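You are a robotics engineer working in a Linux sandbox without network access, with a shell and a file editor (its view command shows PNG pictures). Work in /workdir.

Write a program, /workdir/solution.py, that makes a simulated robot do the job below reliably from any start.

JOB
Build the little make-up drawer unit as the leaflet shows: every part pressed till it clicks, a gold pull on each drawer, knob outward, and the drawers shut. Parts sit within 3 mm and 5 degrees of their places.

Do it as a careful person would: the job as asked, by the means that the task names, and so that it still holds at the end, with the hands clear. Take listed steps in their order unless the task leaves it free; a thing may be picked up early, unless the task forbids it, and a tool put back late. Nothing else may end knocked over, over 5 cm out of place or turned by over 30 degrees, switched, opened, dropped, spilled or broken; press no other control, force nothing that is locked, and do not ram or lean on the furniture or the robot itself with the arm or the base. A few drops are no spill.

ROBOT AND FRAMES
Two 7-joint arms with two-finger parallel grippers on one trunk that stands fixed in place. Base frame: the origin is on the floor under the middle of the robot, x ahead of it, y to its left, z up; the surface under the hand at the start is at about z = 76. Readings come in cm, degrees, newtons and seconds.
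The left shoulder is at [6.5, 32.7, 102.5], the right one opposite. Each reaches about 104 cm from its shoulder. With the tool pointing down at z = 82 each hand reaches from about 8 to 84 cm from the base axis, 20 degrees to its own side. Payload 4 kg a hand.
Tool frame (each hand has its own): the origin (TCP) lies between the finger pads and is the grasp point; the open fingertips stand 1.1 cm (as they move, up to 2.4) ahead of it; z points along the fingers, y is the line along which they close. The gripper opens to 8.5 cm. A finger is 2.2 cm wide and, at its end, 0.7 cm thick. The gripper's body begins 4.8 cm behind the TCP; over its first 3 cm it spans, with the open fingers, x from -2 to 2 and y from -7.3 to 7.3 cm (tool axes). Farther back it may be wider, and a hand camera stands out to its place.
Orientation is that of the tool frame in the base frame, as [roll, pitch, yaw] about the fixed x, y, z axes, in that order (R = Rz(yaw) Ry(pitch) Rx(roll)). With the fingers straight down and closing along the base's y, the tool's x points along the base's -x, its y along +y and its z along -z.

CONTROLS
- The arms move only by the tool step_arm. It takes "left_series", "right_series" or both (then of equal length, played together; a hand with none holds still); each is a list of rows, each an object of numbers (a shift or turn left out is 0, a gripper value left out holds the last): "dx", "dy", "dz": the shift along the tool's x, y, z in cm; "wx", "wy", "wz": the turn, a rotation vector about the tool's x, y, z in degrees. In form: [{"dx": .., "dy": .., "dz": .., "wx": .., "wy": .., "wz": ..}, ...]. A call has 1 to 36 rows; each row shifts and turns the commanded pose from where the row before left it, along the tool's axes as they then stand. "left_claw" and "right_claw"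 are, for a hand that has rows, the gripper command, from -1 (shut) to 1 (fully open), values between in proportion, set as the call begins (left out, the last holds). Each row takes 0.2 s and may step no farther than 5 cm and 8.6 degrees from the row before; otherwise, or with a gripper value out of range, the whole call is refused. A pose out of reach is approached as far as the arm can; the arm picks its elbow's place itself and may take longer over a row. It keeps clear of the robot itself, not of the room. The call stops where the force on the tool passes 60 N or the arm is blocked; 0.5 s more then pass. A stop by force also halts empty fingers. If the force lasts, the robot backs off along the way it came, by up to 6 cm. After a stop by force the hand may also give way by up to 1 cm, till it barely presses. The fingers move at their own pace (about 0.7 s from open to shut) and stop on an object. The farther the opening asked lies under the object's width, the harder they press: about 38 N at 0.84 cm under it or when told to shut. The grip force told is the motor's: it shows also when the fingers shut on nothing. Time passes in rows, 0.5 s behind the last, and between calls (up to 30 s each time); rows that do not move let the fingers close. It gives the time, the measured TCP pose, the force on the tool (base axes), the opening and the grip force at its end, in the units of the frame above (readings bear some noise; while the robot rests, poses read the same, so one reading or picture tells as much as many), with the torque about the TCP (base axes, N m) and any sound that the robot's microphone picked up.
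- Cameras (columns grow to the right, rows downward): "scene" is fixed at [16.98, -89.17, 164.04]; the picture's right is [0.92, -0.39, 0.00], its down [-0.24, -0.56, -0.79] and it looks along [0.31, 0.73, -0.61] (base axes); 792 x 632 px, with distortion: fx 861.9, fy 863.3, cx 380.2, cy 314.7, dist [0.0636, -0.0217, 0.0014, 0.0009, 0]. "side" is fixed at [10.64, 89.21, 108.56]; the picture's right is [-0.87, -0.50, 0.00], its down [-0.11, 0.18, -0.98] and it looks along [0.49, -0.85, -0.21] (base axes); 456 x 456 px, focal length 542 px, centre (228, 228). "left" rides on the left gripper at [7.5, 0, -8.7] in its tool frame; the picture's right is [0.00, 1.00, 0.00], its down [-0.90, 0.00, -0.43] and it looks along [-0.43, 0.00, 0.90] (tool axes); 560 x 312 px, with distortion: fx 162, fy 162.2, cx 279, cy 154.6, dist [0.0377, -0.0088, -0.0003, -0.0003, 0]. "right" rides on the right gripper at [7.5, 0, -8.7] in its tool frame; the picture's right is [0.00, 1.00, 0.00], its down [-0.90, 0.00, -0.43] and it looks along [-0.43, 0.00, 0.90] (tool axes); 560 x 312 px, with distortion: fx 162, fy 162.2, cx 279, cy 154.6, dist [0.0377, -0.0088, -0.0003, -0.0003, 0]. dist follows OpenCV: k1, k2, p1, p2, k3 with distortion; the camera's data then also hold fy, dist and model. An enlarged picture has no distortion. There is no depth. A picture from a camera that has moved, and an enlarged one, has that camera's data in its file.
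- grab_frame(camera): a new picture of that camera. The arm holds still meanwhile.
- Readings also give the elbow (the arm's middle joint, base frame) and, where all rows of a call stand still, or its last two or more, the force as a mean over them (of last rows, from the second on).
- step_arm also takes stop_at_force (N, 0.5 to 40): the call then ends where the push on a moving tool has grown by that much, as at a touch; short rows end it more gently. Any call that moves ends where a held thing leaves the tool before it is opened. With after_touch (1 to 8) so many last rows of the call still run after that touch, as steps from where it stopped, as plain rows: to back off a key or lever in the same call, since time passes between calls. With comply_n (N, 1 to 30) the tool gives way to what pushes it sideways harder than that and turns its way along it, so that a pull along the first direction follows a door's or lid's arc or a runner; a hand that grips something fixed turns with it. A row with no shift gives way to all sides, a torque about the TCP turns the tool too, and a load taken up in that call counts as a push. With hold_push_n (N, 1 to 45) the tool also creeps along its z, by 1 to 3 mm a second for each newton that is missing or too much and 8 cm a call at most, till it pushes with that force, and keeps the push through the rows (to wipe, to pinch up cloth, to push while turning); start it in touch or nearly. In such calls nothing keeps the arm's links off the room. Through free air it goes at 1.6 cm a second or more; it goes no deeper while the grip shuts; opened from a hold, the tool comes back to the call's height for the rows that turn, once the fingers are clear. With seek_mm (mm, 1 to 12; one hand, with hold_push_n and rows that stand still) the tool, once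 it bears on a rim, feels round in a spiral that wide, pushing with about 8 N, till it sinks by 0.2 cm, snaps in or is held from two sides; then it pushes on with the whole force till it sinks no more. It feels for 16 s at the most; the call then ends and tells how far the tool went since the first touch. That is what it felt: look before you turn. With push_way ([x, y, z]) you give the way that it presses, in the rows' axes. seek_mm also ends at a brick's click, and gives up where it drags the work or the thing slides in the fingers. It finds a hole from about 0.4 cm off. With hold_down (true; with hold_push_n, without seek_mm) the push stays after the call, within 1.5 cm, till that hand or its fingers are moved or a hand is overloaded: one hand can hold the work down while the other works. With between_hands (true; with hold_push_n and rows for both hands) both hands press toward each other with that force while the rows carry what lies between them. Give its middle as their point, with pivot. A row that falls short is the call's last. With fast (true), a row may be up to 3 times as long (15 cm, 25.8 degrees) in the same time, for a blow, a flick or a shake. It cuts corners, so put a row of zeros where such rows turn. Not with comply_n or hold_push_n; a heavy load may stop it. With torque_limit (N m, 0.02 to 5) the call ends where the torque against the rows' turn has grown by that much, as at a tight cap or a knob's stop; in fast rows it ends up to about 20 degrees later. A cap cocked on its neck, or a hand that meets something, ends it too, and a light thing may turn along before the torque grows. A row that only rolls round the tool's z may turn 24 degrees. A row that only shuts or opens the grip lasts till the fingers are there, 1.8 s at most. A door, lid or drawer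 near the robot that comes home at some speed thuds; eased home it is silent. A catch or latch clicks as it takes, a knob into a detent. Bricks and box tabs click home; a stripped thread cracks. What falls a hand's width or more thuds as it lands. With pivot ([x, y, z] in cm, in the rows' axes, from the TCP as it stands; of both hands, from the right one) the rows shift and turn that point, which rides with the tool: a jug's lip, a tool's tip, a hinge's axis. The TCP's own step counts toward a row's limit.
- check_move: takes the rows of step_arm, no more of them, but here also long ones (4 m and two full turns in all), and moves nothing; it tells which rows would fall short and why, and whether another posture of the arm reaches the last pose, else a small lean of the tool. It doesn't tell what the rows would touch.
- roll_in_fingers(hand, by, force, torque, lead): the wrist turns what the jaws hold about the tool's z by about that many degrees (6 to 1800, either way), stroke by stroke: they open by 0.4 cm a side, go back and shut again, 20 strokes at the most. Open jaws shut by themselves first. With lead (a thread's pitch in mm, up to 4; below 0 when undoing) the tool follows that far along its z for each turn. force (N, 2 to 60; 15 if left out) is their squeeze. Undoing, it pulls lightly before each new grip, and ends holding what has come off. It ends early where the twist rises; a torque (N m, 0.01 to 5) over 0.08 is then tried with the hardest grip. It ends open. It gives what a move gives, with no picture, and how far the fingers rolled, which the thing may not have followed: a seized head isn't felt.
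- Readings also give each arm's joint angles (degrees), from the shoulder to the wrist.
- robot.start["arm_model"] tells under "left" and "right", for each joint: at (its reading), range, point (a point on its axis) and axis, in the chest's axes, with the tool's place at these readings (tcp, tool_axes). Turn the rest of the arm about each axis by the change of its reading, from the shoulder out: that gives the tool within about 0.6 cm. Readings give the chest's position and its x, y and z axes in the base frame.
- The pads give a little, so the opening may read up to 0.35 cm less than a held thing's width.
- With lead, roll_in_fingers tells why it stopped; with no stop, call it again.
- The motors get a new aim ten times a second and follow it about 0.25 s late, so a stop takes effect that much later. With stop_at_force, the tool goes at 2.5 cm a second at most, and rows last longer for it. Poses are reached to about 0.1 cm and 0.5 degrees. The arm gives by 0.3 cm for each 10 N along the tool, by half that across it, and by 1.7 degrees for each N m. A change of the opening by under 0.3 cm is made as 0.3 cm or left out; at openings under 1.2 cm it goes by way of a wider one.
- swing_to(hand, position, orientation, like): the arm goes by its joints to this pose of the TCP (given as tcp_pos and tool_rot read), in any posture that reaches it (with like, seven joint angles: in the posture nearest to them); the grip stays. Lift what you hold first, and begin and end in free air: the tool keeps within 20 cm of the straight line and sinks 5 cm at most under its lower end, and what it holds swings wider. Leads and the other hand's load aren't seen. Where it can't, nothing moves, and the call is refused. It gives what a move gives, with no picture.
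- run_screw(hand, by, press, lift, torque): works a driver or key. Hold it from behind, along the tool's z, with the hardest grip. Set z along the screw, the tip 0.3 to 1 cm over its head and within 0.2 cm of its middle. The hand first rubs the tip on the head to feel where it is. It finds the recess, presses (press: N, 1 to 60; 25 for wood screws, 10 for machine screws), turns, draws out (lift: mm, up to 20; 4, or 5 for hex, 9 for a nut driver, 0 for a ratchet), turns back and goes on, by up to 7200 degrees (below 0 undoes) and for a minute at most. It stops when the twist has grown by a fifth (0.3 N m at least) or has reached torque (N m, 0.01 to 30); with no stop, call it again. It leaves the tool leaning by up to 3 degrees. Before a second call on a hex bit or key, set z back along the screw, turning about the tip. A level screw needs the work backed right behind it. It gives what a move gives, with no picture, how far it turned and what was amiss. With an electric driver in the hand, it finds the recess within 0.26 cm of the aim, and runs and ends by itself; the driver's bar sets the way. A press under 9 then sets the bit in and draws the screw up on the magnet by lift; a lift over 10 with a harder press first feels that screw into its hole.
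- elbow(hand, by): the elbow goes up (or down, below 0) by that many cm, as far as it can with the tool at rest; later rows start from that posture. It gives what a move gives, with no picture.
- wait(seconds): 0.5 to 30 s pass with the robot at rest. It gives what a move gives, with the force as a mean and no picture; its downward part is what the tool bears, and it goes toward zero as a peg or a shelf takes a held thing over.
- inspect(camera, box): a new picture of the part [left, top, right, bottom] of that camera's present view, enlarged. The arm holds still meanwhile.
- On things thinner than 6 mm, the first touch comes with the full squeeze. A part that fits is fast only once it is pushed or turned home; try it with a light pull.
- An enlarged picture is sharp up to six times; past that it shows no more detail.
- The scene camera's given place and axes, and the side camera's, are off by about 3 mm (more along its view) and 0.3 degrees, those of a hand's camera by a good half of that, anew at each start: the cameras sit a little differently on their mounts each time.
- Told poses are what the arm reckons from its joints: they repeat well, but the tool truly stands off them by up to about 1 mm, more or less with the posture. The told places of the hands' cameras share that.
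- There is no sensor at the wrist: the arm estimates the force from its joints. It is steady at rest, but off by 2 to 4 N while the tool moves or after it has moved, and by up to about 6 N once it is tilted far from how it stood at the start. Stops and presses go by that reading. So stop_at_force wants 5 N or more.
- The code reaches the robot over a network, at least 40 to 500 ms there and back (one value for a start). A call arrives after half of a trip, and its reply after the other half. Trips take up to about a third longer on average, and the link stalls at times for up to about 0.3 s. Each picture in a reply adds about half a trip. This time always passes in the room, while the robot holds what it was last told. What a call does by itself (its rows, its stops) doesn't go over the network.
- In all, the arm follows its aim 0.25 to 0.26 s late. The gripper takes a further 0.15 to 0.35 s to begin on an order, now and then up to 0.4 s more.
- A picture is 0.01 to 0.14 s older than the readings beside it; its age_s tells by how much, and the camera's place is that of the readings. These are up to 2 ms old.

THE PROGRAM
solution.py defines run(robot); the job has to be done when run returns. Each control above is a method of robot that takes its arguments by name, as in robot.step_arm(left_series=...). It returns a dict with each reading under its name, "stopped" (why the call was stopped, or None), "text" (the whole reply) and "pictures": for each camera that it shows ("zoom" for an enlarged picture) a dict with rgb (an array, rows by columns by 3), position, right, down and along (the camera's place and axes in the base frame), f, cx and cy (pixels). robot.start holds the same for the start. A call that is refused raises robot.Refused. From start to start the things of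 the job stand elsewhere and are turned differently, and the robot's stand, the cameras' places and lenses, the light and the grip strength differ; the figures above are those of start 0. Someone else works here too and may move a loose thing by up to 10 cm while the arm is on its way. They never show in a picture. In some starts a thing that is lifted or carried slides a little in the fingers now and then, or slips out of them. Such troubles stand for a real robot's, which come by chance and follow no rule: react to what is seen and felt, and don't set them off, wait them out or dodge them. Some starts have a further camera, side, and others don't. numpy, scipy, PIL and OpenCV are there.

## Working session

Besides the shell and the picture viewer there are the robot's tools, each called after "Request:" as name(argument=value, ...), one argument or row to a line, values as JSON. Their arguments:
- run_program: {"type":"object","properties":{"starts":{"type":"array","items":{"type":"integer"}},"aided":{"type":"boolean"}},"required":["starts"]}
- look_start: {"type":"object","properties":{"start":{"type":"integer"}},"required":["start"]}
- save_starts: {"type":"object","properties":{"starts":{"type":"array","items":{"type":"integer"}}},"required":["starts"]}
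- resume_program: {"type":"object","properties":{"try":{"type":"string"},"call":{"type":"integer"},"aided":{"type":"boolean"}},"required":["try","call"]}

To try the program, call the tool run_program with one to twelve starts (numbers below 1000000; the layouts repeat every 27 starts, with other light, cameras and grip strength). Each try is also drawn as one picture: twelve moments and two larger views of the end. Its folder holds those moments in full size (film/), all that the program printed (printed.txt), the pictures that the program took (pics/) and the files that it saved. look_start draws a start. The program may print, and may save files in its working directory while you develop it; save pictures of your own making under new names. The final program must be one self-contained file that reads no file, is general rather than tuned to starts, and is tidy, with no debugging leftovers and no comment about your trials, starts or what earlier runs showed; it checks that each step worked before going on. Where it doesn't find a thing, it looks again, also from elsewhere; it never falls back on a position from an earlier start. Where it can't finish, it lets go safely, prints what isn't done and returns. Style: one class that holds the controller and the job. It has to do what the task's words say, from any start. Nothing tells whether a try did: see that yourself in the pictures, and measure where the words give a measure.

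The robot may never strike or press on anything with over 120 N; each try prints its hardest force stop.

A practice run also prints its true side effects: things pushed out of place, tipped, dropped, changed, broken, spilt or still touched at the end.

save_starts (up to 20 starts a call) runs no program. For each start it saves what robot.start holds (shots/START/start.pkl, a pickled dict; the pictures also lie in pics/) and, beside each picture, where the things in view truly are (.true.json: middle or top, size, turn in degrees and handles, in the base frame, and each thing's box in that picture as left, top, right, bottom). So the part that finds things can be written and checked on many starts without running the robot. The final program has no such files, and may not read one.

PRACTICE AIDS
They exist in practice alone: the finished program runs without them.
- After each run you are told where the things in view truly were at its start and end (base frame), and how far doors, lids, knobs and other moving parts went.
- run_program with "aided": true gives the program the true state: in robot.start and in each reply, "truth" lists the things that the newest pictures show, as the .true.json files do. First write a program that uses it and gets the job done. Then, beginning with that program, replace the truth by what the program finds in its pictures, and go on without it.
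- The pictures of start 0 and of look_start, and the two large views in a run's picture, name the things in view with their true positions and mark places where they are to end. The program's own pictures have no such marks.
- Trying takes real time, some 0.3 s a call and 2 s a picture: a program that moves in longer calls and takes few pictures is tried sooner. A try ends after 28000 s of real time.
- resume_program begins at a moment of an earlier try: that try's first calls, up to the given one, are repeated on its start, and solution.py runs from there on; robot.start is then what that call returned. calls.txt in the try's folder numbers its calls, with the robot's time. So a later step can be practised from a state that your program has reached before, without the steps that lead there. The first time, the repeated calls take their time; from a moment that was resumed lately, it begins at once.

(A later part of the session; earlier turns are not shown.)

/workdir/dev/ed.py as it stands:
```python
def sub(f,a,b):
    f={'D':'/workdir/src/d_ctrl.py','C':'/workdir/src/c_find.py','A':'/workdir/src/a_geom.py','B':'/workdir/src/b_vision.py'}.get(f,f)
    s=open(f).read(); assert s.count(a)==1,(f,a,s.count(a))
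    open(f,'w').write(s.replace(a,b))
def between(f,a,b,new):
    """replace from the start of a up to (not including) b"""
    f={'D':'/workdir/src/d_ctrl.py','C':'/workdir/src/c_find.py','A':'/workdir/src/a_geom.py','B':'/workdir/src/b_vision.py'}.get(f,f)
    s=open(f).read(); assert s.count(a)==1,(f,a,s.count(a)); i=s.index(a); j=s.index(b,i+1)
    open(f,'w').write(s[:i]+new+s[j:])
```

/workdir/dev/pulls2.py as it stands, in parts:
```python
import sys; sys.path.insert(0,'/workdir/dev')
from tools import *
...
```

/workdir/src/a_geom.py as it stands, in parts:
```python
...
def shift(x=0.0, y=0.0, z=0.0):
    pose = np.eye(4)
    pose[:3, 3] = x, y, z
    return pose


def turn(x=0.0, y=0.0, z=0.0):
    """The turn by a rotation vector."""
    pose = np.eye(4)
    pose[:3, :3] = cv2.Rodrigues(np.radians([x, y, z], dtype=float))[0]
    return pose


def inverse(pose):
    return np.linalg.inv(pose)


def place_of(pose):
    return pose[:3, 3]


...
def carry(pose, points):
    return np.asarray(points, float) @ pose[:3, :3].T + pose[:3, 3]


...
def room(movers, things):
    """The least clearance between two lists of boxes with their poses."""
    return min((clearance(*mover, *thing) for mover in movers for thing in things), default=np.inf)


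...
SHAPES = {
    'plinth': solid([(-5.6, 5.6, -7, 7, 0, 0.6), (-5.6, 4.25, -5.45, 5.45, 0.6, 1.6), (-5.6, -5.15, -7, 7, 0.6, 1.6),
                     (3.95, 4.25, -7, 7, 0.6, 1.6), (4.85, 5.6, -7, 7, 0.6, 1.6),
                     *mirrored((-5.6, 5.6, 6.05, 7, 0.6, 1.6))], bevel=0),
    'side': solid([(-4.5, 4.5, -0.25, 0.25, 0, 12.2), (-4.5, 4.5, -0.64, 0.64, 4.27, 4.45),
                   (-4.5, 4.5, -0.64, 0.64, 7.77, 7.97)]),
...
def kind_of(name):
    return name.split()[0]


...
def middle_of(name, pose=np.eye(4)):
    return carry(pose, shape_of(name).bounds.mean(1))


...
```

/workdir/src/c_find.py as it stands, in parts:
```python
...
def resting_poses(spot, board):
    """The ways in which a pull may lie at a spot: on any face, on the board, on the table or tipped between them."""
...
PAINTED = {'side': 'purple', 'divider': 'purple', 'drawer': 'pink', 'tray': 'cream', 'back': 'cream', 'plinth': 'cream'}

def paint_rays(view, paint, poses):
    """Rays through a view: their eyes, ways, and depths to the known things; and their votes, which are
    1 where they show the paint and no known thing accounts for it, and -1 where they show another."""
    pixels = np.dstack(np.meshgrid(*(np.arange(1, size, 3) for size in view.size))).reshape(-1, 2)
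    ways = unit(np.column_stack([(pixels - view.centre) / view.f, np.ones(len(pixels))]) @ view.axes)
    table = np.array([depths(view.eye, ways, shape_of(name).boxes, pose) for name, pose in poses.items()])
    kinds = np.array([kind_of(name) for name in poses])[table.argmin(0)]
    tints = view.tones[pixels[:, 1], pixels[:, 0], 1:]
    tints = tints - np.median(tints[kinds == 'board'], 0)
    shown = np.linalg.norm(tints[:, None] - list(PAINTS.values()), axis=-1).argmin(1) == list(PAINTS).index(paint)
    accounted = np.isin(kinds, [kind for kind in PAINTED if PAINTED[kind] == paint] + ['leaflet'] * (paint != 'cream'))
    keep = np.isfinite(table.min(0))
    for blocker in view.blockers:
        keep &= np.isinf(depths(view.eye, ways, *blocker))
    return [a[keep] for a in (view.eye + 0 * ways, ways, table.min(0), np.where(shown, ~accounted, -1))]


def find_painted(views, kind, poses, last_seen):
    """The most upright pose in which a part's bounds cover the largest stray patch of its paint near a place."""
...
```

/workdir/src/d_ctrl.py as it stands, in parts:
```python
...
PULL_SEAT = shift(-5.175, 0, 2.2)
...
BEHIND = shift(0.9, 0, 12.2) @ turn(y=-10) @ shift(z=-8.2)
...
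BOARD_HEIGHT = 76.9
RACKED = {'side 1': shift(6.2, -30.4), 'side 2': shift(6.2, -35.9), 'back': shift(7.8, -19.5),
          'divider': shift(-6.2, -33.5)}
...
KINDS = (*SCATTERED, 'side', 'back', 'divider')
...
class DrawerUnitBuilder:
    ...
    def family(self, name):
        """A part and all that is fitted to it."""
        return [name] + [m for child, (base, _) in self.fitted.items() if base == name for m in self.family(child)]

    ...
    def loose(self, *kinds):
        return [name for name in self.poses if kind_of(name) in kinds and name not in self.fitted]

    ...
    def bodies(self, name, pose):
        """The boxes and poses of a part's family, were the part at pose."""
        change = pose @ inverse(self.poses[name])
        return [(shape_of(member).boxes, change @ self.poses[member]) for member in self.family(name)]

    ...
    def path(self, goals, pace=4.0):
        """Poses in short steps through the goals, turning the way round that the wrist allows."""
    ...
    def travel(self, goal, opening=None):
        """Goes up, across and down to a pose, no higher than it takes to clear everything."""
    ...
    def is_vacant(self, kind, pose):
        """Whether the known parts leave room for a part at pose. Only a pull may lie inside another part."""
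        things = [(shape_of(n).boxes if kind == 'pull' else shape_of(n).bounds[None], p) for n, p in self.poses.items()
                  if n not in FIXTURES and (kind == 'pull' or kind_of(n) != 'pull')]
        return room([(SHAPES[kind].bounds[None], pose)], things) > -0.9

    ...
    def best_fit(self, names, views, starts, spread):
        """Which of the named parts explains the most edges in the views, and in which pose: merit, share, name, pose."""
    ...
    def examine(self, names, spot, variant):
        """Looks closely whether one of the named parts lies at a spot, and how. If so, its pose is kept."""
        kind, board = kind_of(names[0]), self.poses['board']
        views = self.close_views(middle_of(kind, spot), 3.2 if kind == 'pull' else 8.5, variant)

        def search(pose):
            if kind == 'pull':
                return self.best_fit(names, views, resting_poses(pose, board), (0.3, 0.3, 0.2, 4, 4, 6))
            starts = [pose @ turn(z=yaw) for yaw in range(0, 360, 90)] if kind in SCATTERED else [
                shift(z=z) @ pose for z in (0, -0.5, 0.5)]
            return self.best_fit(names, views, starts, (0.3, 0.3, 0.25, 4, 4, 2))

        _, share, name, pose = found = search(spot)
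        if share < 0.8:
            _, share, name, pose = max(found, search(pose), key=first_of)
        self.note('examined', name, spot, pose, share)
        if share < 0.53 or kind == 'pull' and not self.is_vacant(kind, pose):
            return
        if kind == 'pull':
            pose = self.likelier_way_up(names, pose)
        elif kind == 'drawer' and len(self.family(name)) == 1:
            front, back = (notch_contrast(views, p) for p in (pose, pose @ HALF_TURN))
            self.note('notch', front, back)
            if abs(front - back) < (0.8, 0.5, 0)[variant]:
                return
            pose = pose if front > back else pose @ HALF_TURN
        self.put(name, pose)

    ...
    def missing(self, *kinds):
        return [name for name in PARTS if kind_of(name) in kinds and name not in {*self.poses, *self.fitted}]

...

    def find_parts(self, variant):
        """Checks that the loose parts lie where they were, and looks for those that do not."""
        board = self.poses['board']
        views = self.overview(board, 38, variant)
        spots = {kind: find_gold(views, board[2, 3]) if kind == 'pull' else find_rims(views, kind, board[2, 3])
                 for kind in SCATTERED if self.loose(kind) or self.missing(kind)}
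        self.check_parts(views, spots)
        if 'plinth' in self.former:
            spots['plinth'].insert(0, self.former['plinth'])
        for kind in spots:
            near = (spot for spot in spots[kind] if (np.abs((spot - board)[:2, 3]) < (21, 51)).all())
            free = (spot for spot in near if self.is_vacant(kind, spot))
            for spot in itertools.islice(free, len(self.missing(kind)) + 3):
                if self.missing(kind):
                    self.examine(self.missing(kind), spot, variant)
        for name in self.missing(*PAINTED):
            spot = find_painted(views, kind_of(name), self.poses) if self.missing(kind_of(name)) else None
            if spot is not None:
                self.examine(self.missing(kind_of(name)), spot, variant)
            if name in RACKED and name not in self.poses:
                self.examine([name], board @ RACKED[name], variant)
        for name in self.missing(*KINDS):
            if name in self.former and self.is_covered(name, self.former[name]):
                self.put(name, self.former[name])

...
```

```bash
cd /workdir && sed -n 740,1030p src/d_ctrl.py; cat dev/final.py dev/mk.sh dev/e6.py dev/drop2.py dev/sum.sh dev/ed.py
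```

```text
        """How far the hand stands above where it would be with the held part at pose."""
        return self.tool()[2, 3] - (pose @ inverse(self.grip))[2, 3]

    def hook_in(self, seat, joint):
        """Dips one corner of the held part into its slot, draws it to the slot's end and lets the rest down."""
        axis = np.cross((0, 0, 1), unit(joint.corner))
        across = np.cross((0, 0, 1), joint.way)
        full_tilt = np.degrees(0.325 / np.linalg.norm(joint.corner))

        def pose(height, along=-0.3, tilt=1.0, aside=0.0):
            return (seat @ shift(*joint.corner + along * joint.way + aside * across + (0, 0, joint.depth + height))
                    @ turn(*tilt * full_tilt * axis) @ shift(*-joint.corner))

        self.creep([pose(height) for height in (1.0, 0.7, 0.45, 0.25)])
        dipped = pose(-0.4)
        self.follow(pose(0.25), dipped)
        for aside in (0.15, 0.3):
            if self.height_over(dipped) > 0.18:
                self.follow(dipped, pose(-0.4, aside=aside), pose(-0.4, aside=-aside), dipped, pace=0.1)
        if self.height_over(dipped) > 0.22:
            return False
        sunk = pose(-joint.depth, 0.1, 0)
        self.follow(dipped, pose(-0.4, 0.1), pose(-0.55, 0.2, 0.4), pose(-0.6, 0.15, 0), sunk, pace=0.15)
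        return self.height_over(seat) < 0.5

    def feel_in(self, seat, joint):
        """Lowers the held part straight into its seat, feeling round for the way in if it meets the rim."""
        self.creep([shift(z=joint.depth + height) @ seat for height in (1.0, 0.7, 0.45, 0.25)])
        calm = self.force()
        self.nudge([0, 0, -0.85], pace=0.3)
        if self.height_over(seat) > joint.depth - 0.3:
            self.move(self.tool(), pace=0.5)
            self.move(rest=10, hold_push_n=15, seek_mm=3, push_way=(-self.tool()[2, :3]).tolist())
            self.aims[self.hand] = shift(z=-max(0, (self.force() - calm)[2]) / STIFFNESS) @ self.tool()
        return self.height_over(seat) < joint.depth - 0.3

    def press(self, limit, calm):
        """Presses straight down, harder and harder, till something clicks; then eases off."""
        for _ in range(3 + limit // 4):
            push = self.force() - calm
            if self.clicked or push[2] > limit:
                break
            self.nudge([*0.03 * push[:2], -0.45])
        self.note('pressed', self.force() - calm, self.clicked)
        self.move(self.tool(), pace=0.5)

    def mount(self, base, seat):
        """Puts the held part, which hovers near its seat in base, into that seat and presses it till it clicks."""
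        name, root = self.load, self.root(base)
        joint, is_tray = JOINTS[kind_of(name)], name == 'tray'
        self.clicked = False

        def over(height):
            return self.poses[base] @ seat @ shift(*(0, 0, joint.depth + height) - 0.6 * joint.way) @ inverse(self.grip)

        for _ in range(5):
            if is_tray:
                self.go(shift(*1.7 * (self.poses[name] - self.tool())[:2, 3]) @ over(3), pace=2.0)
            self.sight(root, doubt=3)
            if effort(self.hand, over(0)) == np.inf:
                raise RuntimeError(f'the {kind_of(name)} has turned in the fingers')
            self.go(*[over(3)] * is_tray, over(1.3), pace=1.0)
            self.sight(root, covered=is_tray)
            calm = self.force()
            entered = (self.feel_in if kind_of(name) == 'pull' else self.hook_in)(self.poses[base] @ seat, joint)
            if entered:
                self.press(joint.force, calm)
            if self.clicked or entered and is_tray:
                break
            seated = self.height_over(self.poses[base] @ seat) < 0.4
            self.go(shift(z=joint.depth + 2) @ self.tool(), pace=1.0)
            self.resync()
            if seated and kind_of(name) == 'pull':
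                self.grip, self.origin, self.poses[name] = (p @ OVER for p in (self.grip, self.origin, self.poses[name]))
                raise RuntimeError('a pull does not click that way up')
        else:
            self.subject = root
            raise RuntimeError(f'the {kind_of(name)} does not go into its seat')
        self.note('MOUNTED', name, inverse(self.poses[base] @ seat) @ self.poses[name])
        self.let_go()
        self.attach(name, base, seat)
        self.correct(root, [self.look_at(root)], (0.25, 0.25, 0.05, 0.2, 0.2, 1.5))

    def fit_part(self, name, base, seat):
        if name in self.fitted:
            return
        if not self.load:
            self.pick(name, self.plan_for(name, [self.poses[base] @ seat]))
        target, kind = self.poses[base] @ seat, kind_of(name)
        for _ in range(3):
            if name in RACKED and not self.grip_suits(target):
                self.hand_over(target)
        if name == 'back':
            self.travel(target @ shift(y=-14.5) @ BEHIND @ inverse(self.grip))
            self.go(target @ BEHIND @ inverse(self.grip), pace=2.0)
        else:
            self.travel(shift(z=JOINTS[kind].depth + MARGINS[kind] + 0.8) @ target @ inverse(self.grip))
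        self.mount(base, seat)

    def fit_back(self):
        if not self.load:
            self.clear([(BACK_SPACE, self.poses['plinth'])])
        self.fit_part('back', 'plinth', BACK_SEAT)

    def fit_divider(self):
        if np.abs(self.outline('divider')[:, 2] - BOARD_HEIGHT - 0.15).max() < 0.6:
            self.drag_to_edge('divider')
        self.fit_part('divider', 'tray', DIVIDER_SEAT)

    def fit_tray(self):
        """Sets the tray on the panels and presses it home in its middle, where it cannot tip."""
        self.fit_part('tray', 'plinth', TRAY_SEAT)
        if not self.clicked:
            tool = self.approach('tray', self.plan_for('tray', [self.poses['tray']], TRAY_POKES))
            self.go(tool, pace=1.5)
            calm = self.force()
            self.nudge([0, 0, -1.0])
            self.press(45, calm)
            self.go(tool, tool @ shift(z=-4.5), pace=1.5)
            self.resync()
        if not self.clicked:
            raise RuntimeError('the tray does not click')

    # ------------------------------------------------------------ the drawers

    def slide_in(self, name, seat):
        """Takes a drawer by its knob and slides it into the unit."""
        def pose(out):
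            return self.poses['plinth'] @ seat @ shift(-out, 0, 0.13)

        plan = self.choose_grasp(name, [pose(0)], KNOB_GRASPS)
        if not plan:
            self.stand_at_apron(name)
        self.pick(name, plan or self.plan_for(name, [pose(0)], KNOB_GRASPS))
        self.travel(self.poses['plinth'] @ DRAWER_SEATS[0] @ shift(-12.5, 0, 0.13) @ inverse(self.grip))
        self.go(pose(12.5) @ inverse(self.grip), pace=2.0)
        for _ in range(4):
            self.sight('plinth', doubt=3)
            self.go(pose(11) @ inverse(self.grip), pace=1.0)
            self.sight('plinth')
            self.creep([pose(out) for out in (10.7, 10.3, 10, 9.7)])
            self.follow(pose(9.7), pose(8.5), pace=0.3)
            self.sight('plinth', doubt=2)
            if (inverse(pose(0)) @ self.poses[name])[0, 3] > -9.0:
                break
            self.nudge(-3 * self.poses['plinth'][:3, 0], pace=1.0)
        else:
            raise RuntimeError('the drawer does not go in')
        self.go(pose(7) @ inverse(self.grip), pose(1.5) @ inverse(self.grip), pace=0.8)
        self.sight('plinth')
        self.creep([pose(out) @ shift(z=-0.08) for out in (0.9, 0.4, -0.1)])
        self.let_go()
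        self.attach(name, 'plinth', seat)

    def stands_out(self, name):
        """How far a drawer stands out of the unit, as both hands see it from beside it."""
        self.park()
        gaps = []
        for hand in SIDES:
            view = self.look_at('plinth', hand=hand)
            seen = self.measure('plinth', [view], (0.3, 0.3, 0.25, 0.2, 0.2, 1))[0]
            pose, share = self.measure(name, [moved(view, self.poses['plinth'] @ inverse(seen))], (0.5, 0, 0, 0, 0, 0))
            gaps.append((share, -(inverse(self.poses[name]) @ pose)[0, 3]))
        self.note('gaps', name, gaps)
        return np.average([gap for _, gap in gaps], weights=[share ** 4 + 1e-6 for share, _ in gaps])

    def shut(self, name):
        """Checks that a drawer is shut, and pushes it with the fingertips if it is not."""
        for _ in range(3):
            if self.stands_out(name) < 0.15:
                return
            tool = self.approach(name, self.plan_for(name, [self.poses[name]], DRAWER_POKES))
            self.go(tool, pace=1.5)
            self.nudge(2.15 * self.poses[name][:3, 0], pace=0.3, rest=2)
            self.go(tool, tool @ shift(z=-3), pace=1.0)
        raise RuntimeError('a drawer does not shut')

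    def stand_at_apron(self, name):
        apron, spaces = level(self.poses['plinth']) @ APRON, [(APRON_SPACE, self.poses['plinth'])]
        self.clear(spaces, without=[name])
        distance, angle = gap_between(self.poses[name], apron)
        if distance > 1 or angle > 6:
            self.pick(name, self.plan_for(name, [apron], spaces=spaces))
            self.set_down(apron)

    def next_drawer(self):
        """Chooses the drawer to fit next, and stands it where it can get its pull if it has none."""
        def rank(name):
            gap = room(self.bodies(name, self.poses[name]), [(APRON_SPACE, self.poses['plinth'])])
            return gap > 0, -len(self.family(name)), not self.is_bench(name, self.poses[name]), gap

        name = min(self.loose('drawer'), key=rank)
        if len(self.family(name)) == 1 and not self.is_bench(name, self.poses[name]):
            places = self.free_places(name, ())
            plan = self.choose_grasp(name, self.benches(name, places))
            if plan:
                self.pick(name, plan)
                self.set_down(plan.target)
            else:
                self.stand_at_apron(name)
        return name

    def fit_drawer(self, seat):
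        """Gives a drawer its pull and slides it in."""
        name = next((n for n, (_, place) in self.fitted.items() if place is seat), None)
        if not name:
            name = self.next_drawer()
            spaces = [(APRON_SPACE, self.poses['plinth']), (KNOB_SPACE, self.poses[name])]
            if len(self.family(name)) == 1:
                pulls = sorted(self.loose('pull'), key=lambda n: room(self.bodies(n, self.poses[n]), spaces))
                pull = next((n for n in pulls if self.choose_grasp(n, [self.poses[name] @ PULL_SEAT])), pulls[0])
                self.clear(spaces, without=[name, pull])
                self.fit_part(pull, name, PULL_SEAT)
            self.clear(spaces, without=[name])
            self.slide_in(name, seat)
        self.shut(name)

    # ------------------------------------------------------------ the whole job

    def recover(self, kinds):
        """After a setback: puts a held part of the given kinds back, backs off, and doubts the part concerned."""
        self.aims[self.hand] = self.tool()
        name = self.load
        if not name:
            self.let_go()
        elif kind_of(name) in kinds:
            inside = room(self.bodies(name, self.poses[name]), self.things(without=self.family(name))) < 0.5
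            if kind_of(name) == 'drawer' and inside:
                self.go(shift((self.poses['plinth'] @ APRON - self.poses[name])[0, 3]) @ self.tool(), pace=1.0)
            if kind_of(name) not in MOVABLE or not self.put_aside(name, [(APRON_SPACE, self.poses['plinth'])]):
                self.set_down(self.origin)
            self.doubt(name)
        if self.subject != self.load and self.subject in self.loose(*MARGINS):
            self.doubt(self.subject)

    def carry_out(self, step, look_first):
        """Tries a step till it has worked. Tells what kept it from working, if it never did."""
        self.awkward, self.chosen = [], None
        for attempt in range(10):
            try:
                if attempt:
                    self.recover(MOVABLE if attempt < 2 else MARGINS)
                if (attempt or look_first) and not self.load:
                    self.survey()
                    self.right_fallen()
                step()
                return None
            except self.setbacks as setback:
                trouble = str(setback)
                self.note('SETBACK', trouble)
        return trouble

    def give_up(self):
        """Puts down what is held, if need be just where it is."""
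        with suppress(*self.setbacks):
            self.recover(MARGINS)
        with suppress(*self.setbacks):
            if self.load:
                self.nudge([0, 0, BOARD_HEIGHT - self.tool()[2, 3]], stop_at_force=8)
                self.let_go()

    def build(self):
        steps = [('left side panel', partial(self.fit_part, 'side 1', 'plinth', SIDE_SEATS[0]), True),
                 ('right side panel', partial(self.fit_part, 'side 2', 'plinth', SIDE_SEATS[1]), False),
                 ('back panel', self.fit_back, False),
                 *((f'{storey} drawer', partial(self.fit_drawer, seat), True)
                   for storey, seat in zip(('bottom', 'middle', 'top'), DRAWER_SEATS)),
                 ('top tray', self.fit_tray, True),
                 ('divider', self.fit_divider, False),
                 ('shutting the drawers', lambda: [self.shut(name) for name in DRAWERS], False)]
        self.ready_arms()
        for done, (label, step, look_first) in enumerate(steps):
            self.tag = label
            trouble = self.carry_out(step, look_first)
            if trouble:
                print(f'Stopped: {trouble}. Not done:', ', '.join(step[0] for step in steps[done:]))
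                self.give_up()
                break
        with suppress(*self.setbacks):
            self.park()

    def note(self, *a):
        pass
import re,glob,sys
s=''.join(open(f).read() for f in sorted(glob.glob('/workdir/src/[a-y]*.py')))
s=re.sub(r"\n    def note\(self, \*a\):\n        pass\n?","",s)
s=re.sub(r"^ *(if tries >= 2000: )?self\.note\(.*\n","",s,flags=re.M)
s=re.sub(r"^ *self\.tag = .*\n","",s,flags=re.M)
s=s.replace("        found, share = fit(views, shape, pose, spread, pivot, others, tries)\n        frame = pose if pivot is None else pivot\n        return found, share\n","        return fit(views, shape, pose, spread, pivot, others, tries)\n")
s=s.replace("for done, (label, step, look_first)","for done, (_, step, look_first)")
s=re.sub(r"\n+(# -{60,} )",lambda m:"\n\n\n"+m.group(1),s)
s=s.rstrip()+"\n\n\ndef run(robot):\n    DrawerUnitBuilder(robot).build()\n"
assert 'note' not in s and 'self.tag' not in s
open('/workdir/solution.py','w').write(s); compile(s,'solution.py','exec')
print(len(s.splitlines()),'lines; long:',[i+1 for i,l in enumerate(s.splitlines()) if len(l)>120])
#!/bin/bash
# usage: mk.sh experiment.py
cd /workdir; cat src/[a-y]*.py dev/rec.py $1 > solution.py; python3 -m py_compile solution.py

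def main(b):
    b.tag='cal'; b.build(); b.tag='end'
    for h in SIDES: b.look_at('plinth',hand=h)
    b.say('DONE',_tm.process_time())

class Dropper(Dev):
    drops={}
    def go(s,*goals,**o):
        k=s.load and kind_of(s.load)
        if k in s.drops and o.get('pace')==2.0 and (len(goals)>2 or k=='back'):
            s.drops[k]-=1
            if s.drops[k]<0:
                poses=s.path(goals,2.0); n=max(3,min(len(poses)-2,int((1+s.drops.pop(k))*len(poses))))
                s.move(*poses[1:n],pace=2.01,rest=0); s.say('DROP',s.load,len(s.family(s.load)),s.poses[s.load])
                name=s.load; s.load=None
                s.move(*poses[n:n+4],pace=2.01,opening=s.width+1.0,rest=1)
                s.put(name,s.tool()@s.grip); s.subject=name
                raise RuntimeError('induced slip')
        return super().go(*goals,**o)
Dev=Dropper
def main(b):
    rng=np.random.default_rng(int(abs(b.readings['right_tcp_pos'][0]*1000+b.readings['left_tcp_pos'][1]*100+b.robot.start['pictures']['left']['f']*1e3)))
    b.drops={'drawer':rng.integers(4)+rng.uniform(.2,.9),'pull':rng.integers(3)+rng.uniform(.2,.9)}
    if rng.random()<0.5: b.drops['back']=rng.integers(2)+rng.uniform(.3,.9)
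    b.say('DROPS',b.drops)
    b.tag='cal'; b.build(); b.tag='end'
    b.say('DONE',_tm.process_time())
#!/bin/bash
# sum.sh RUN : setbacks per start
for d in /workdir/runs/$1_start*; do echo "== ${d##*/} $(grep -c MOUNTED $d/log.txt) mounted; seeks $(grep -c seek_mm $d/log.txt); $(tail -1 $d/log.txt | cut -c1-60)"; grep -nE '^(SETBACK|lost|Traceback|pressed.*False)|thud|left the tool' $d/log.txt | sed -E 's/ p=.*q=\[[^]]*\]//' | cut -c1-${2:-110} | grep -vE 'pressed \[ ?-?[0-9.]+ +-?[0-9.]+ +[0-9]\.[0-9]? *\] False'; done
def sub(f,a,b):
    f={'D':'/workdir/src/d_ctrl.py','C':'/workdir/src/c_find.py','A':'/workdir/src/a_geom.py','B':'/workdir/src/b_vision.py'}.get(f,f)
    s=open(f).read(); assert s.count(a)==1,(f,a,s.count(a))
    open(f,'w').write(s.replace(a,b))
def between(f,a,b,new):
    """replace from the start of a up to (not including) b"""
    f={'D':'/workdir/src/d_ctrl.py','C':'/workdir/src/c_find.py','A':'/workdir/src/a_geom.py','B':'/workdir/src/b_vision.py'}.get(f,f)
    s=open(f).read(); assert s.count(a)==1,(f,a,s.count(a)); i=s.index(a); j=s.index(b,i+1)
    open(f,'w').write(s[:i]+new+s[j:])
```

```bash
cd /workdir && cat > /tmp/e.py <<'EOF'
import sys; sys.path.insert(0,'/workdir/dev')
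from ed import *
between('D',"        for name in self.missing(*PAINTED):\n            spot = find_painted","        for name in self.missing(*KINDS):\n            if name in self.former and self.is_covered",
'''        for name in self.missing(*PAINTED):
            alike = self.missing(kind_of(name))
            for spot in self.spots_after_fall(name, views) if alike else ():
                self.examine(alike, spot, variant)
                if self.missing(kind_of(name)) != alike:
                    break
''')
sub('D',"    def find_parts(self, variant):",
'''    def spots_after_fall(self, name, views):
        """Where a missing part may be: upright under where it was last seen, where its paint shows, or in its rack."""
        if name in self.former:
            last_seen = place_of(self.former[name])
            if name == 'back':
                yield self.best_fit([name], views, leaning_poses(*last_seen[:2], BOARD_HEIGHT), (0.5, 1, 0.4, 1, 4, 3))[3]
            if (spot := find_painted(views, kind_of(name), self.poses, last_seen)) is not None:
                yield spot
        if name in RACKED:
            yield self.poses['board'] @ RACKED[name]

    def find_parts(self, variant):''')
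sub('C',"def paint_rays(view, paint, poses):",
'''def leaning_poses(x, y, z):
    """The ways in which the back panel may stand or lean after it has dropped near a place."""
    return [shift(x + dx, y + dy, z - 0.2) @ turn(z=yaw) @ turn(y=tilt)
            for dx, dy, yaw, tilt in itertools.product((-4, -2, 0, 2), (-1, 3), (-8, 0, 8), range(-40, 31, 14))]


def paint_rays(view, paint, poses):''')
sub('D',"""            if kind == 'pull':
                return self.best_fit(names, views, resting_poses(pose, board), (0.3, 0.3, 0.2, 4, 4, 6))
""","""            if kind == 'pull':
                seats = [self.poses[n] @ PULL_SEAT for n in self.loose('drawer') if len(self.family(n)) == 1]
                starts = resting_poses(pose, board) + [seat @ shift(z=height) @ turn(y=angle) for seat in seats
                                                       if np.linalg.norm((seat - pose)[:2, 3]) < 3
                                                       for height in (0.4, 0.9, 1.4) for angle in (0, -20, 20)]
                return self.best_fit(names, views, starts, (0.3, 0.3, 0.2, 4, 4, 6))
""")
sub('D',"""            self.travel(target @ shift(y=-14.5) @ BEHIND @ inverse(self.grip))
""","""            if room(self.bodies(name, self.poses[name]), [(LANE_SPACE, self.poses[base])]) > 0:
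                self.travel(target @ shift(y=-14.5) @ BEHIND @ inverse(self.grip))
""")
EOF
python3 /tmp/e.py; sed -n 1,80p dev/rec.py; ls runs | tail -12; grep -n "DROP\|SETBACK\|examined" runs/025_start*/log.txt | cut -c1-220 | head -80
```

```text
import pickle as _pk, time as _tm
np.set_printoptions(precision=2,suppress=True,linewidth=200)
def P6(p): return np.array([*place_of(p),*rotvec_of(p)])
class Dev(DrawerUnitBuilder):
    tag=''
    def __init__(s, robot):
        s.log=open('log.txt','w',buffering=1); s.nv=0; s.nc=0
        super().__init__(robot); s.truth=list(robot.start.get('truth') or [])
    def say(s,*a): print(*[P6(x) if isinstance(x,np.ndarray) and x.shape==(4,4) else round(x,2) if isinstance(x,float) else x for x in a],file=s.log)
    note=say
    def call(s,control,**k):
        r=super().call(control,**k); s.nc+=1; h=s.hand
        if control!='inspect' and h:
            extra=[l for l in r['text'].split('\n') if l and not l.startswith(('time','left_','right_','chest','left joints','right joints','stopped'))]
            o={a:b for a,b in k.items() if 'series' not in a and control=='step_arm'}
            s.say(f"  #{s.nc} {h[0]} t={r['time']} n={len(k.get(h+'_series',[]))} {o or ''} p={r[h+'_tcp_pos']} r={r[h+'_tool_rot']} F={r[h+'_ft_force']} w={r[h+'_width']} q={np.round(r[h+'_joint angles']).astype(int).tolist()}", (r['stopped'] or '')[:120], extra or '')
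        return r
    def look(s, points, margin=1.0, hand=None):
        v=super().look(points, margin, hand); hand=hand or s.hand
        d={a:b for a,b in vars(v).items() if a!='tones'}; d.update(tag=s.tag,hand=hand,worker=s.hand,told=s.tool(hand),opening=s.opening(hand),truth=s.readings.get('truth'),poses=dict(s.poses),load=s.load,grip=s.grip,bases={k:v[0] for k,v in s.fitted.items()})
        _pk.dump(d,open('v%03d.pkl'%s.nv,'wb')); s.say(f'  #{s.nc} view {s.nv} {hand[0]} {s.tag}'); s.nv+=1; return v

def run(robot):
    import traceback
    b=Dev(robot)
    try: main(b)
    except Exception: b.say(traceback.format_exc()); print('EXC')
024_start76
024_start79
024_start8
024_start80
025_start56
025_start57
025_start59
025_start63
025_start66
025_start74
025_start75
025_start76
runs/025_start56/log.txt:1:DROPS {'drawer': np.float64(3.2125232964203825), 'pull': np.float64(1.799806981385062), 'back': np.float64(1.6199428242767193)}
runs/025_start56/log.txt:44:examined plinth [72.6  -6.8  76.65  0.    0.    0.  ] [72.51 -6.96 76.76  0.25 -0.03 -0.15] 0.89113355
runs/025_start56/log.txt:49:examined drawer 3 [60.   10.6  76.65  0.    0.    0.  ] [59.99 10.51 76.69  0.04  0.77 -0.25] 0.88531846
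runs/025_start56/log.txt:55:examined drawer 2 [72.8  10.6  76.65  0.    0.    0.  ] [72.77 10.52 76.75  0.2   0.65 -0.21] 0.7708534
runs/025_start56/log.txt:61:examined drawer 1 [ 69.2   28.    76.65   0.     0.   -27.  ] [ 69.29  28.08  76.73   0.69   1.   -27.62] 0.8956301
runs/025_start56/log.txt:68:examined tray [ 61.2  -26.4   76.65   0.     0.     0.  ] [ 61.1  -26.37  76.77   0.2   -0.31  -0.11] 0.7210756
runs/025_start56/log.txt:74:examined pull 3 [57.4  -1.4  77.45  0.    0.    0.  ] [  57.22   -1.62   77.65   -2.08   -0.11 -135.05] 0.73956686
runs/025_start56/log.txt:79:examined pull 2 [55.4  30.8  77.45  0.    0.    0.  ] [ 55.13  31.1   77.63   0.52   0.26 101.81] 0.8001436
runs/025_start56/log.txt:84:examined pull 1 [63.6  -2.2  77.45  0.    0.    0.  ] [ 63.67  -2.14  77.61  -1.19   0.08 157.26] 0.7435744
runs/025_start56/log.txt:94:SETBACK the side slipped out of the fingers
runs/025_start56/log.txt:110:examined side 1 [ 59.82 -14.52  76.56 -78.56  -4.1   -5.63] [ 59.62 -14.62  76.88 -81.98   0.38  -1.85] 0.8591612
runs/025_start56/log.txt:226:DROP back 1 [ 79.01 -14.08  81.42   0.05  -9.93  -0.76]
runs/025_start56/log.txt:228:SETBACK induced slip
runs/025_start56/log.txt:246:examined back [ 86.44 -63.7   74.59  50.84  30.53 -90.22] [ 84.61 -64.64  74.22  31.67  27.55 -98.22] 0.27523488
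runs/025_start56/log.txt:251:examined back [ 74.31 -26.33  76.65   0.    -0.     0.  ] [ 74.14 -26.27  76.94   1.73   4.35   0.55] 0.24622089
runs/025_start56/log.txt:267:examined back [ 55.4  -20.3   65.08   3.33  31.06 -73.87] [ 54.94 -21.68  65.37 -11.6   32.45 -76.62] 0.13312545
runs/025_start56/log.txt:272:examined back [ 74.31 -26.33  76.65   0.    -0.     0.  ] [ 74.19 -26.14  75.88  -0.21   4.47   0.03] 0.23848921
runs/025_start56/log.txt:288:examined back [ 81.46 -65.84  75.85  49.37 -41.98  49.9 ] [ 81.43 -66.48  75.89  46.26 -37.14  50.53] 0.09818039
runs/025_start56/log.txt:293:examined back [ 74.31 -26.33  76.65   0.    -0.     0.  ] [ 74.3  -26.95  76.13  -0.12   0.02   0.34] 0.2815535
runs/025_start56/log.txt:294:SETBACK a back is not to be found
runs/025_start56/log.txt:312:examined back [ 86.48 -64.63  75.06  30.6   -5.41 -91.18] [ 84.86 -65.31  73.5   10.24  -1.26 -90.34] 0.47755793
runs/025_start56/log.txt:317:examined back [ 74.31 -26.33  76.65   0.    -0.     0.  ] [ 74.12 -26.42  76.06   0.23   4.76   0.23] 0.24811293
runs/025_start56/log.txt:333:examined back [ 46.39 -13.54  70.61  80.58 -20.31 124.54] [ 46.   -13.42  71.36  82.77 -19.39 123.3 ] 0.08084928
runs/025_start56/log.txt:338:examined back [ 74.31 -26.33  76.65   0.    -0.     0.  ] [ 73.08 -26.46  77.59  -3.98   7.16  -1.42] 0.2687286
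runs/025_start56/log.txt:354:examined back [  75.83  -75.02   72.73  -37.65  -52.15 -158.37] [  75.86  -75.3    73.94  -45.2   -59.59 -151.87] 0.06097551
runs/025_start56/log.txt:359:examined back [ 74.31 -26.33  76.65   0.    -0.     0.  ] [ 73.19 -26.65  77.08  -0.66   5.54  -0.27] 0.30067727
runs/025_start56/log.txt:360:SETBACK a back is not to be found
runs/025_start56/log.txt:378:examined back [  78.93  -72.78   74.19  -45.    -42.58 -157.95] [  78.39  -71.18   73.47  -47.43  -30.37 -159.52] 0.11968256
runs/025_start56/log.txt:383:examined back [ 74.31 -26.33  76.65   0.    -0.     0.  ] [ 74.04 -25.49  77.25   2.67   2.53   0.54] 0.26861763
runs/025_start56/log.txt:399:examined back [ 52.75 -24.8   66.62  30.62   7.59  -0.97] [ 52.61 -26.3   66.62  15.97   4.92   0.97] 0.3948646
runs/025_start56/log.txt:404:examined back [ 74.31 -26.33  76.65   0.    -0.     0.  ] [ 74.22 -25.91  76.19   2.64   1.58   0.91] 0.23668092
runs/025_start56/log.txt:420:examined back [ 82.57 -65.48  75.23  49.39 -50.48  60.29] [ 83.14 -64.01  75.12  45.32 -51.38  67.41] 0.14425728
runs/025_start56/log.txt:425:examined back [ 74.31 -26.33  76.65   0.    -0.     0.  ] [ 73.15 -26.45  76.99   2.88   5.53   0.43] 0.31955335
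runs/025_start56/log.txt:426:SETBACK a back is not to be found
runs/025_start56/log.txt:444:examined back [ 83.79 -62.17  79.75  64.13 -64.77  73.97] [ 83.76 -63.19  81.7   65.58 -72.48  74.01] 0.54823947
runs/025_start56/log.txt:471:SETBACK the back cannot be taken
runs/025_start56/log.txt:489:examined pull 1 [62.2  -5.4  77.45  0.    0.    0.  ] [ 62.04  -5.37  77.6   -2.4   -0.14 179.93] 0.76995254
runs/025_start56/log.txt:495:examined back [ 84.73 -63.45  77.93   9.54 -50.4  107.81] [ 83.79 -63.02  80.12  30.91 -61.91 105.47] 0.39883685
runs/025_start56/log.txt:500:examined back [ 74.31 -26.33  76.65   0.    -0.     0.  ] [ 74.48 -26.41  78.3    1.72   0.23   0.44] 0.30769464
runs/025_start56/log.txt:515:examined back [ 76.1   19.7   66.12  13.71  43.61 -92.76] [ 75.73  18.05  64.01   0.34  31.05 -95.16] 0.13242581
runs/025_start56/log.txt:521:examined back [ 74.31 -26.33  76.65   0.    -0.     0.  ] [ 73.2  -26.82  77.42  -2.22   6.64  -0.69] 0.31298313
runs/025_start56/log.txt:537:examined back [ 76.87 -67.59  74.42  37.66  16.57  -6.9 ] [ 76.98 -70.28  73.84  14.52  16.51  -7.72] 0.15066455
runs/025_start56/log.txt:542:examined back [ 74.31 -26.33  76.65   0.    -0.     0.  ] [ 74.15 -26.78  77.04  -1.4    0.96   0.43] 0.30279392
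runs/025_start56/log.txt:543:SETBACK a back is not to be found
runs/025_start56/log.txt:560:examined pull 1 [62.2  -5.4  77.45  0.    0.    0.  ] [ 62.04  -5.39  77.61  -2.1    0.11 179.94] 0.80262274
runs/025_start56/log.txt:566:examined back [ 86.75 -64.15  74.52   7.86 -37.84  82.55] [ 86.66 -64.76  74.05   4.96 -38.54  87.16] 0.26650333
runs/025_start56/log.txt:571:examined back [ 74.31 -26.33  76.65   0.    -0.     0.  ] [ 73.22 -26.6   76.34  -4.09   8.65  -1.88] 0.27016437
runs/025_start56/log.txt:587:examined back [ 46.16 -24.46  69.73  76.57 -20.58 154.89] [ 46.28 -25.75  69.11  77.73  -8.72 154.96] 0.12518474
runs/025_start56/log.txt:592:examined back [ 74.31 -26.33  76.65   0.    -0.     0.  ] [ 73.49 -26.83  77.73  -1.65   4.91  -0.64] 0.30512923
runs/025_start56/log.txt:608:examined back [  75.94  -75.81   73.62  -40.93  -61.38 -151.94] [  75.88  -77.01   73.04  -47.06  -66.56 -144.98] 0.10025579
runs/025_start56/log.txt:613:examined back [ 74.31 -26.33  76.65   0.    -0.     0.  ] [ 73.12 -26.43  77.08   0.49   5.69   0.06] 0.33723545
runs/025_start56/log.txt:614:SETBACK a back is not to be found
runs/025_start56/log.txt:631:examined pull 1 [62.2  -5.4  77.45  0.    0.    0.  ] [  62.05   -5.39   77.67    2.18    0.06 -179.97] 0.76840174
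runs/025_start56/log.txt:637:examined back [ 86.37 -64.01  74.1    5.75 -33.54  84.09] [ 84.92 -64.46  72.45   4.26 -15.38  88.29] 0.40483102
runs/025_start56/log.txt:642:examined back [ 74.31 -26.33  76.65   0.    -0.     0.  ] [ 73.68 -26.48  78.35   1.19   3.87   0.26] 0.30831692
runs/025_start56/log.txt:658:examined back [ 71.54 -36.98  64.92  29.33  18.87   1.07] [ 72.12 -38.57  63.8   20.99  17.    -0.72] 0.11428857
runs/025_start56/log.txt:663:examined back [ 74.31 -26.33  76.65   0.    -0.     0.  ] [ 74.09 -26.36  77.52  -2.8    2.22  -0.7 ] 0.25088373
runs/025_start56/log.txt:679:examined back [ 74.99 -68.82  73.29  37.66  40.12 -13.3 ] [ 75.2  -68.13  72.66  44.32  40.56 -13.21] 0.11835512
runs/025_start56/log.txt:684:examined back [ 74.31 -26.33  76.65   0.    -0.     0.  ] [ 74.27 -26.49  76.86   1.91   0.44   0.41] 0.2877453
runs/025_start56/log.txt:685:SETBACK a back is not to be found
runs/025_start56/log.txt:702:examined pull 1 [62.2  -5.4  77.45  0.    0.    0.  ] [ 62.06  -5.37  77.52  -1.75   1.   179.99] 0.79731256
runs/025_start56/log.txt:708:examined back [ 85.46 -75.14  76.1  -66.28  55.96  72.78] [ 84.32 -76.04  76.52 -68.39  68.1   69.73] 0.5226171
runs/025_start56/log.txt:713:examined back [ 74.31 -26.33  76.65   0.    -0.     0.  ] [ 74.46 -26.43  78.41   1.34   0.13   0.42] 0.32557765
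runs/025_start56/log.txt:728:examined back [ 78.71  14.9   67.23  -5.63 -43.4   13.88] [ 78.28  14.84  65.99  -4.6  -40.71  12.85] 0.041926324
runs/025_start56/log.txt:734:examined back [ 74.31 -26.33  76.65   0.    -0.     0.  ] [ 73.2  -26.74  77.49  -2.04   6.58  -0.65] 0.3071958
runs/025_start56/log.txt:750:examined back [  74.95  -74.92   72.57  -50.9   -45.84 -155.98] [  75.39  -74.37   73.39  -50.3   -39.58 -156.08] 0.05887796
runs/025_start56/log.txt:755:examined back [ 74.31 -26.33  76.65   0.    -0.     0.  ] [ 74.26 -26.37  77.85   1.42  -1.55   0.31] 0.27213162
runs/025_start56/log.txt:756:SETBACK a back is not to be found
runs/025_start56/log.txt:773:examined pull 1 [62.2  -5.4  77.45  0.    0.    0.  ] [ 62.05  -5.38  77.59  -1.87  -0.17 179.84] 0.79810613
runs/025_start56/log.txt:779:examined back [  88.43  -69.86   78.3    99.76  -24.66 -143.35] [  89.75  -69.37   79.73  113.84   -1.37 -138.64] 0.49287817
runs/025_start56/log.txt:784:examined back [ 74.31 -26.33  76.65   0.    -0.     0.  ] [ 74.45 -26.49  78.42   0.65   0.16   0.25] 0.350838
runs/025_start56/log.txt:800:examined back [ 52.11 -31.17  65.6  -15.63   9.29   1.36] [ 52.7  -29.42  66.65  -0.83  -0.24   0.01] 0.54620814
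runs/025_start56/log.txt:807:SETBACK the fingers missed the back
runs/025_start57/log.txt:1:DROPS {'drawer': np.float64(1.606643400820468), 'pull': np.float64(2.7383605080577853)}
runs/025_start57/log.txt:44:examined plinth [72.6 -6.8 76.8  0.   0.   0. ] [72.7  -6.88 76.78  0.1  -0.49 -0.09] 0.84312826
runs/025_start57/log.txt:49:examined drawer 3 [73.  10.6 76.8  0.   0.   0. ] [72.94 10.61 76.74  0.25  0.32 -0.09] 0.81471556
runs/025_start57/log.txt:55:examined drawer 2 [ 59.6  15.2  76.8   0.    0.  -69. ] [ 59.5   15.2   76.78  -0.35  -0.28 111.21] 0.74696636
runs/025_start57/log.txt:61:examined drawer 1 [73.4 33.6 76.8  0.   0.  24. ] [73.46 33.2  76.78 -7.41  2.07 22.85] 0.76027024
runs/025_start57/log.txt:68:examined tray [ 62.8 -25.2  76.8   0.    0.   75. ] [  62.83  -25.44   76.84    0.2    -0.53 -106.7 ] 0.7591389
runs/025_start57/log.txt:74:examined pull 3 [53.8 -2.2 77.6  0.   0.   0. ] [ 53.44  -2.01  77.48  12.37 -28.64 -44.72] 0.63927704
```

```bash
cd /workdir && cat > /tmp/e.py <<'EOF'
import sys; sys.path.insert(0,'/workdir/dev')
from ed import *
sub('D',"""            if room(self.bodies(name, self.poses[name]), [(LANE_SPACE, self.poses[base])]) > 0:
""","""            x, y, _ = middle_of(name, inverse(target) @ self.poses[name])
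            if x < -0.5 or not -14 < y < 3:
""")
sub('D',"""        if share < 0.53 or kind == 'pull' and not self.is_vacant(kind, pose):
            return
""","""        sunken = carry(pose, SHAPES[kind].corners)[:, 2].min() < self.poses['table'][2, 3] - 1.5
        if share < 0.53 or sunken or kind == 'pull' and not self.is_vacant(kind, pose):
            return
""")
EOF
python3 /tmp/e.py; cat dev/mock_all.sh; bash dev/mk.sh dev/drop2.py; grep -h "DROP" runs/025_start*/log.txt | cut -c1-200
```

```text
#!/bin/bash
cd /workdir; bash dev/mk.sh dev/m1.py
(MOCKDIR=/tmp/mock1 python3 -u dev/mock.py $1 > /tmp/m1.txt 2>&1) & (MOCKDIR=/tmp/mock2 python3 -u dev/mock.py $2 > /tmp/m2.txt 2>&1); wait; cat /tmp/m1.txt /tmp/m2.txt | cut -c1-330
DROPS {'drawer': np.float64(3.2125232964203825), 'pull': np.float64(1.799806981385062), 'back': np.float64(1.6199428242767193)}
DROP back 1 [ 79.01 -14.08  81.42   0.05  -9.93  -0.76]
DROPS {'drawer': np.float64(1.606643400820468), 'pull': np.float64(2.7383605080577853)}
DROP drawer 1 2 [59.56 12.37 81.44  0.16  0.15 -0.29]
DROP pull 2 1 [ 62.24  12.07  82.73 -12.56 -10.88  38.59]
DROPS {'drawer': np.float64(0.558021345146328), 'pull': np.float64(1.7176623752051987), 'back': np.float64(1.414261264387656)}
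DROP back 1 [ 79.25 -12.96  81.62  -0.44  -9.89  -0.56]
DROP drawer 3 1 [ 58.71   3.32  81.74   1.33   3.88 128.56]
DROPS {'drawer': np.float64(1.5505665090751306), 'pull': np.float64(0.8500771882003535)}
DROP pull 2 1 [66.29  9.26 82.05 -0.07  0.2   6.7 ]
DROPS {'drawer': np.float64(1.8415234608921909), 'pull': np.float64(1.2747305463157572), 'back': np.float64(1.5605892827939987)}
DROP back 1 [ 74.32   0.87  81.34   0.17 -10.     0.26]
DROPS {'drawer': np.float64(2.8132736308617003), 'pull': np.float64(0.8402209945860688), 'back': np.float64(0.31773100224253387)}
DROP back 1 [ 74.41 -21.54  82.45   0.05  -0.77   0.78]
DROP drawer 3 1 [60.62 13.1  78.98 -0.16  0.01 90.  ]
DROPS {'drawer': np.float64(0.49225732987903836), 'pull': np.float64(2.7361322057072712), 'back': np.float64(1.33254419850478)}
DROP back 1 [ 79.43  -7.46  81.53  -0.03 -10.19   0.43]
DROPS {'drawer': np.float64(1.4615638212568831), 'pull': np.float64(0.4616284755462824), 'back': np.float64(1.4737113107509652)}
DROP back 1 [ 79.47 -15.98  81.53  -0.19 -10.03   0.07]
```

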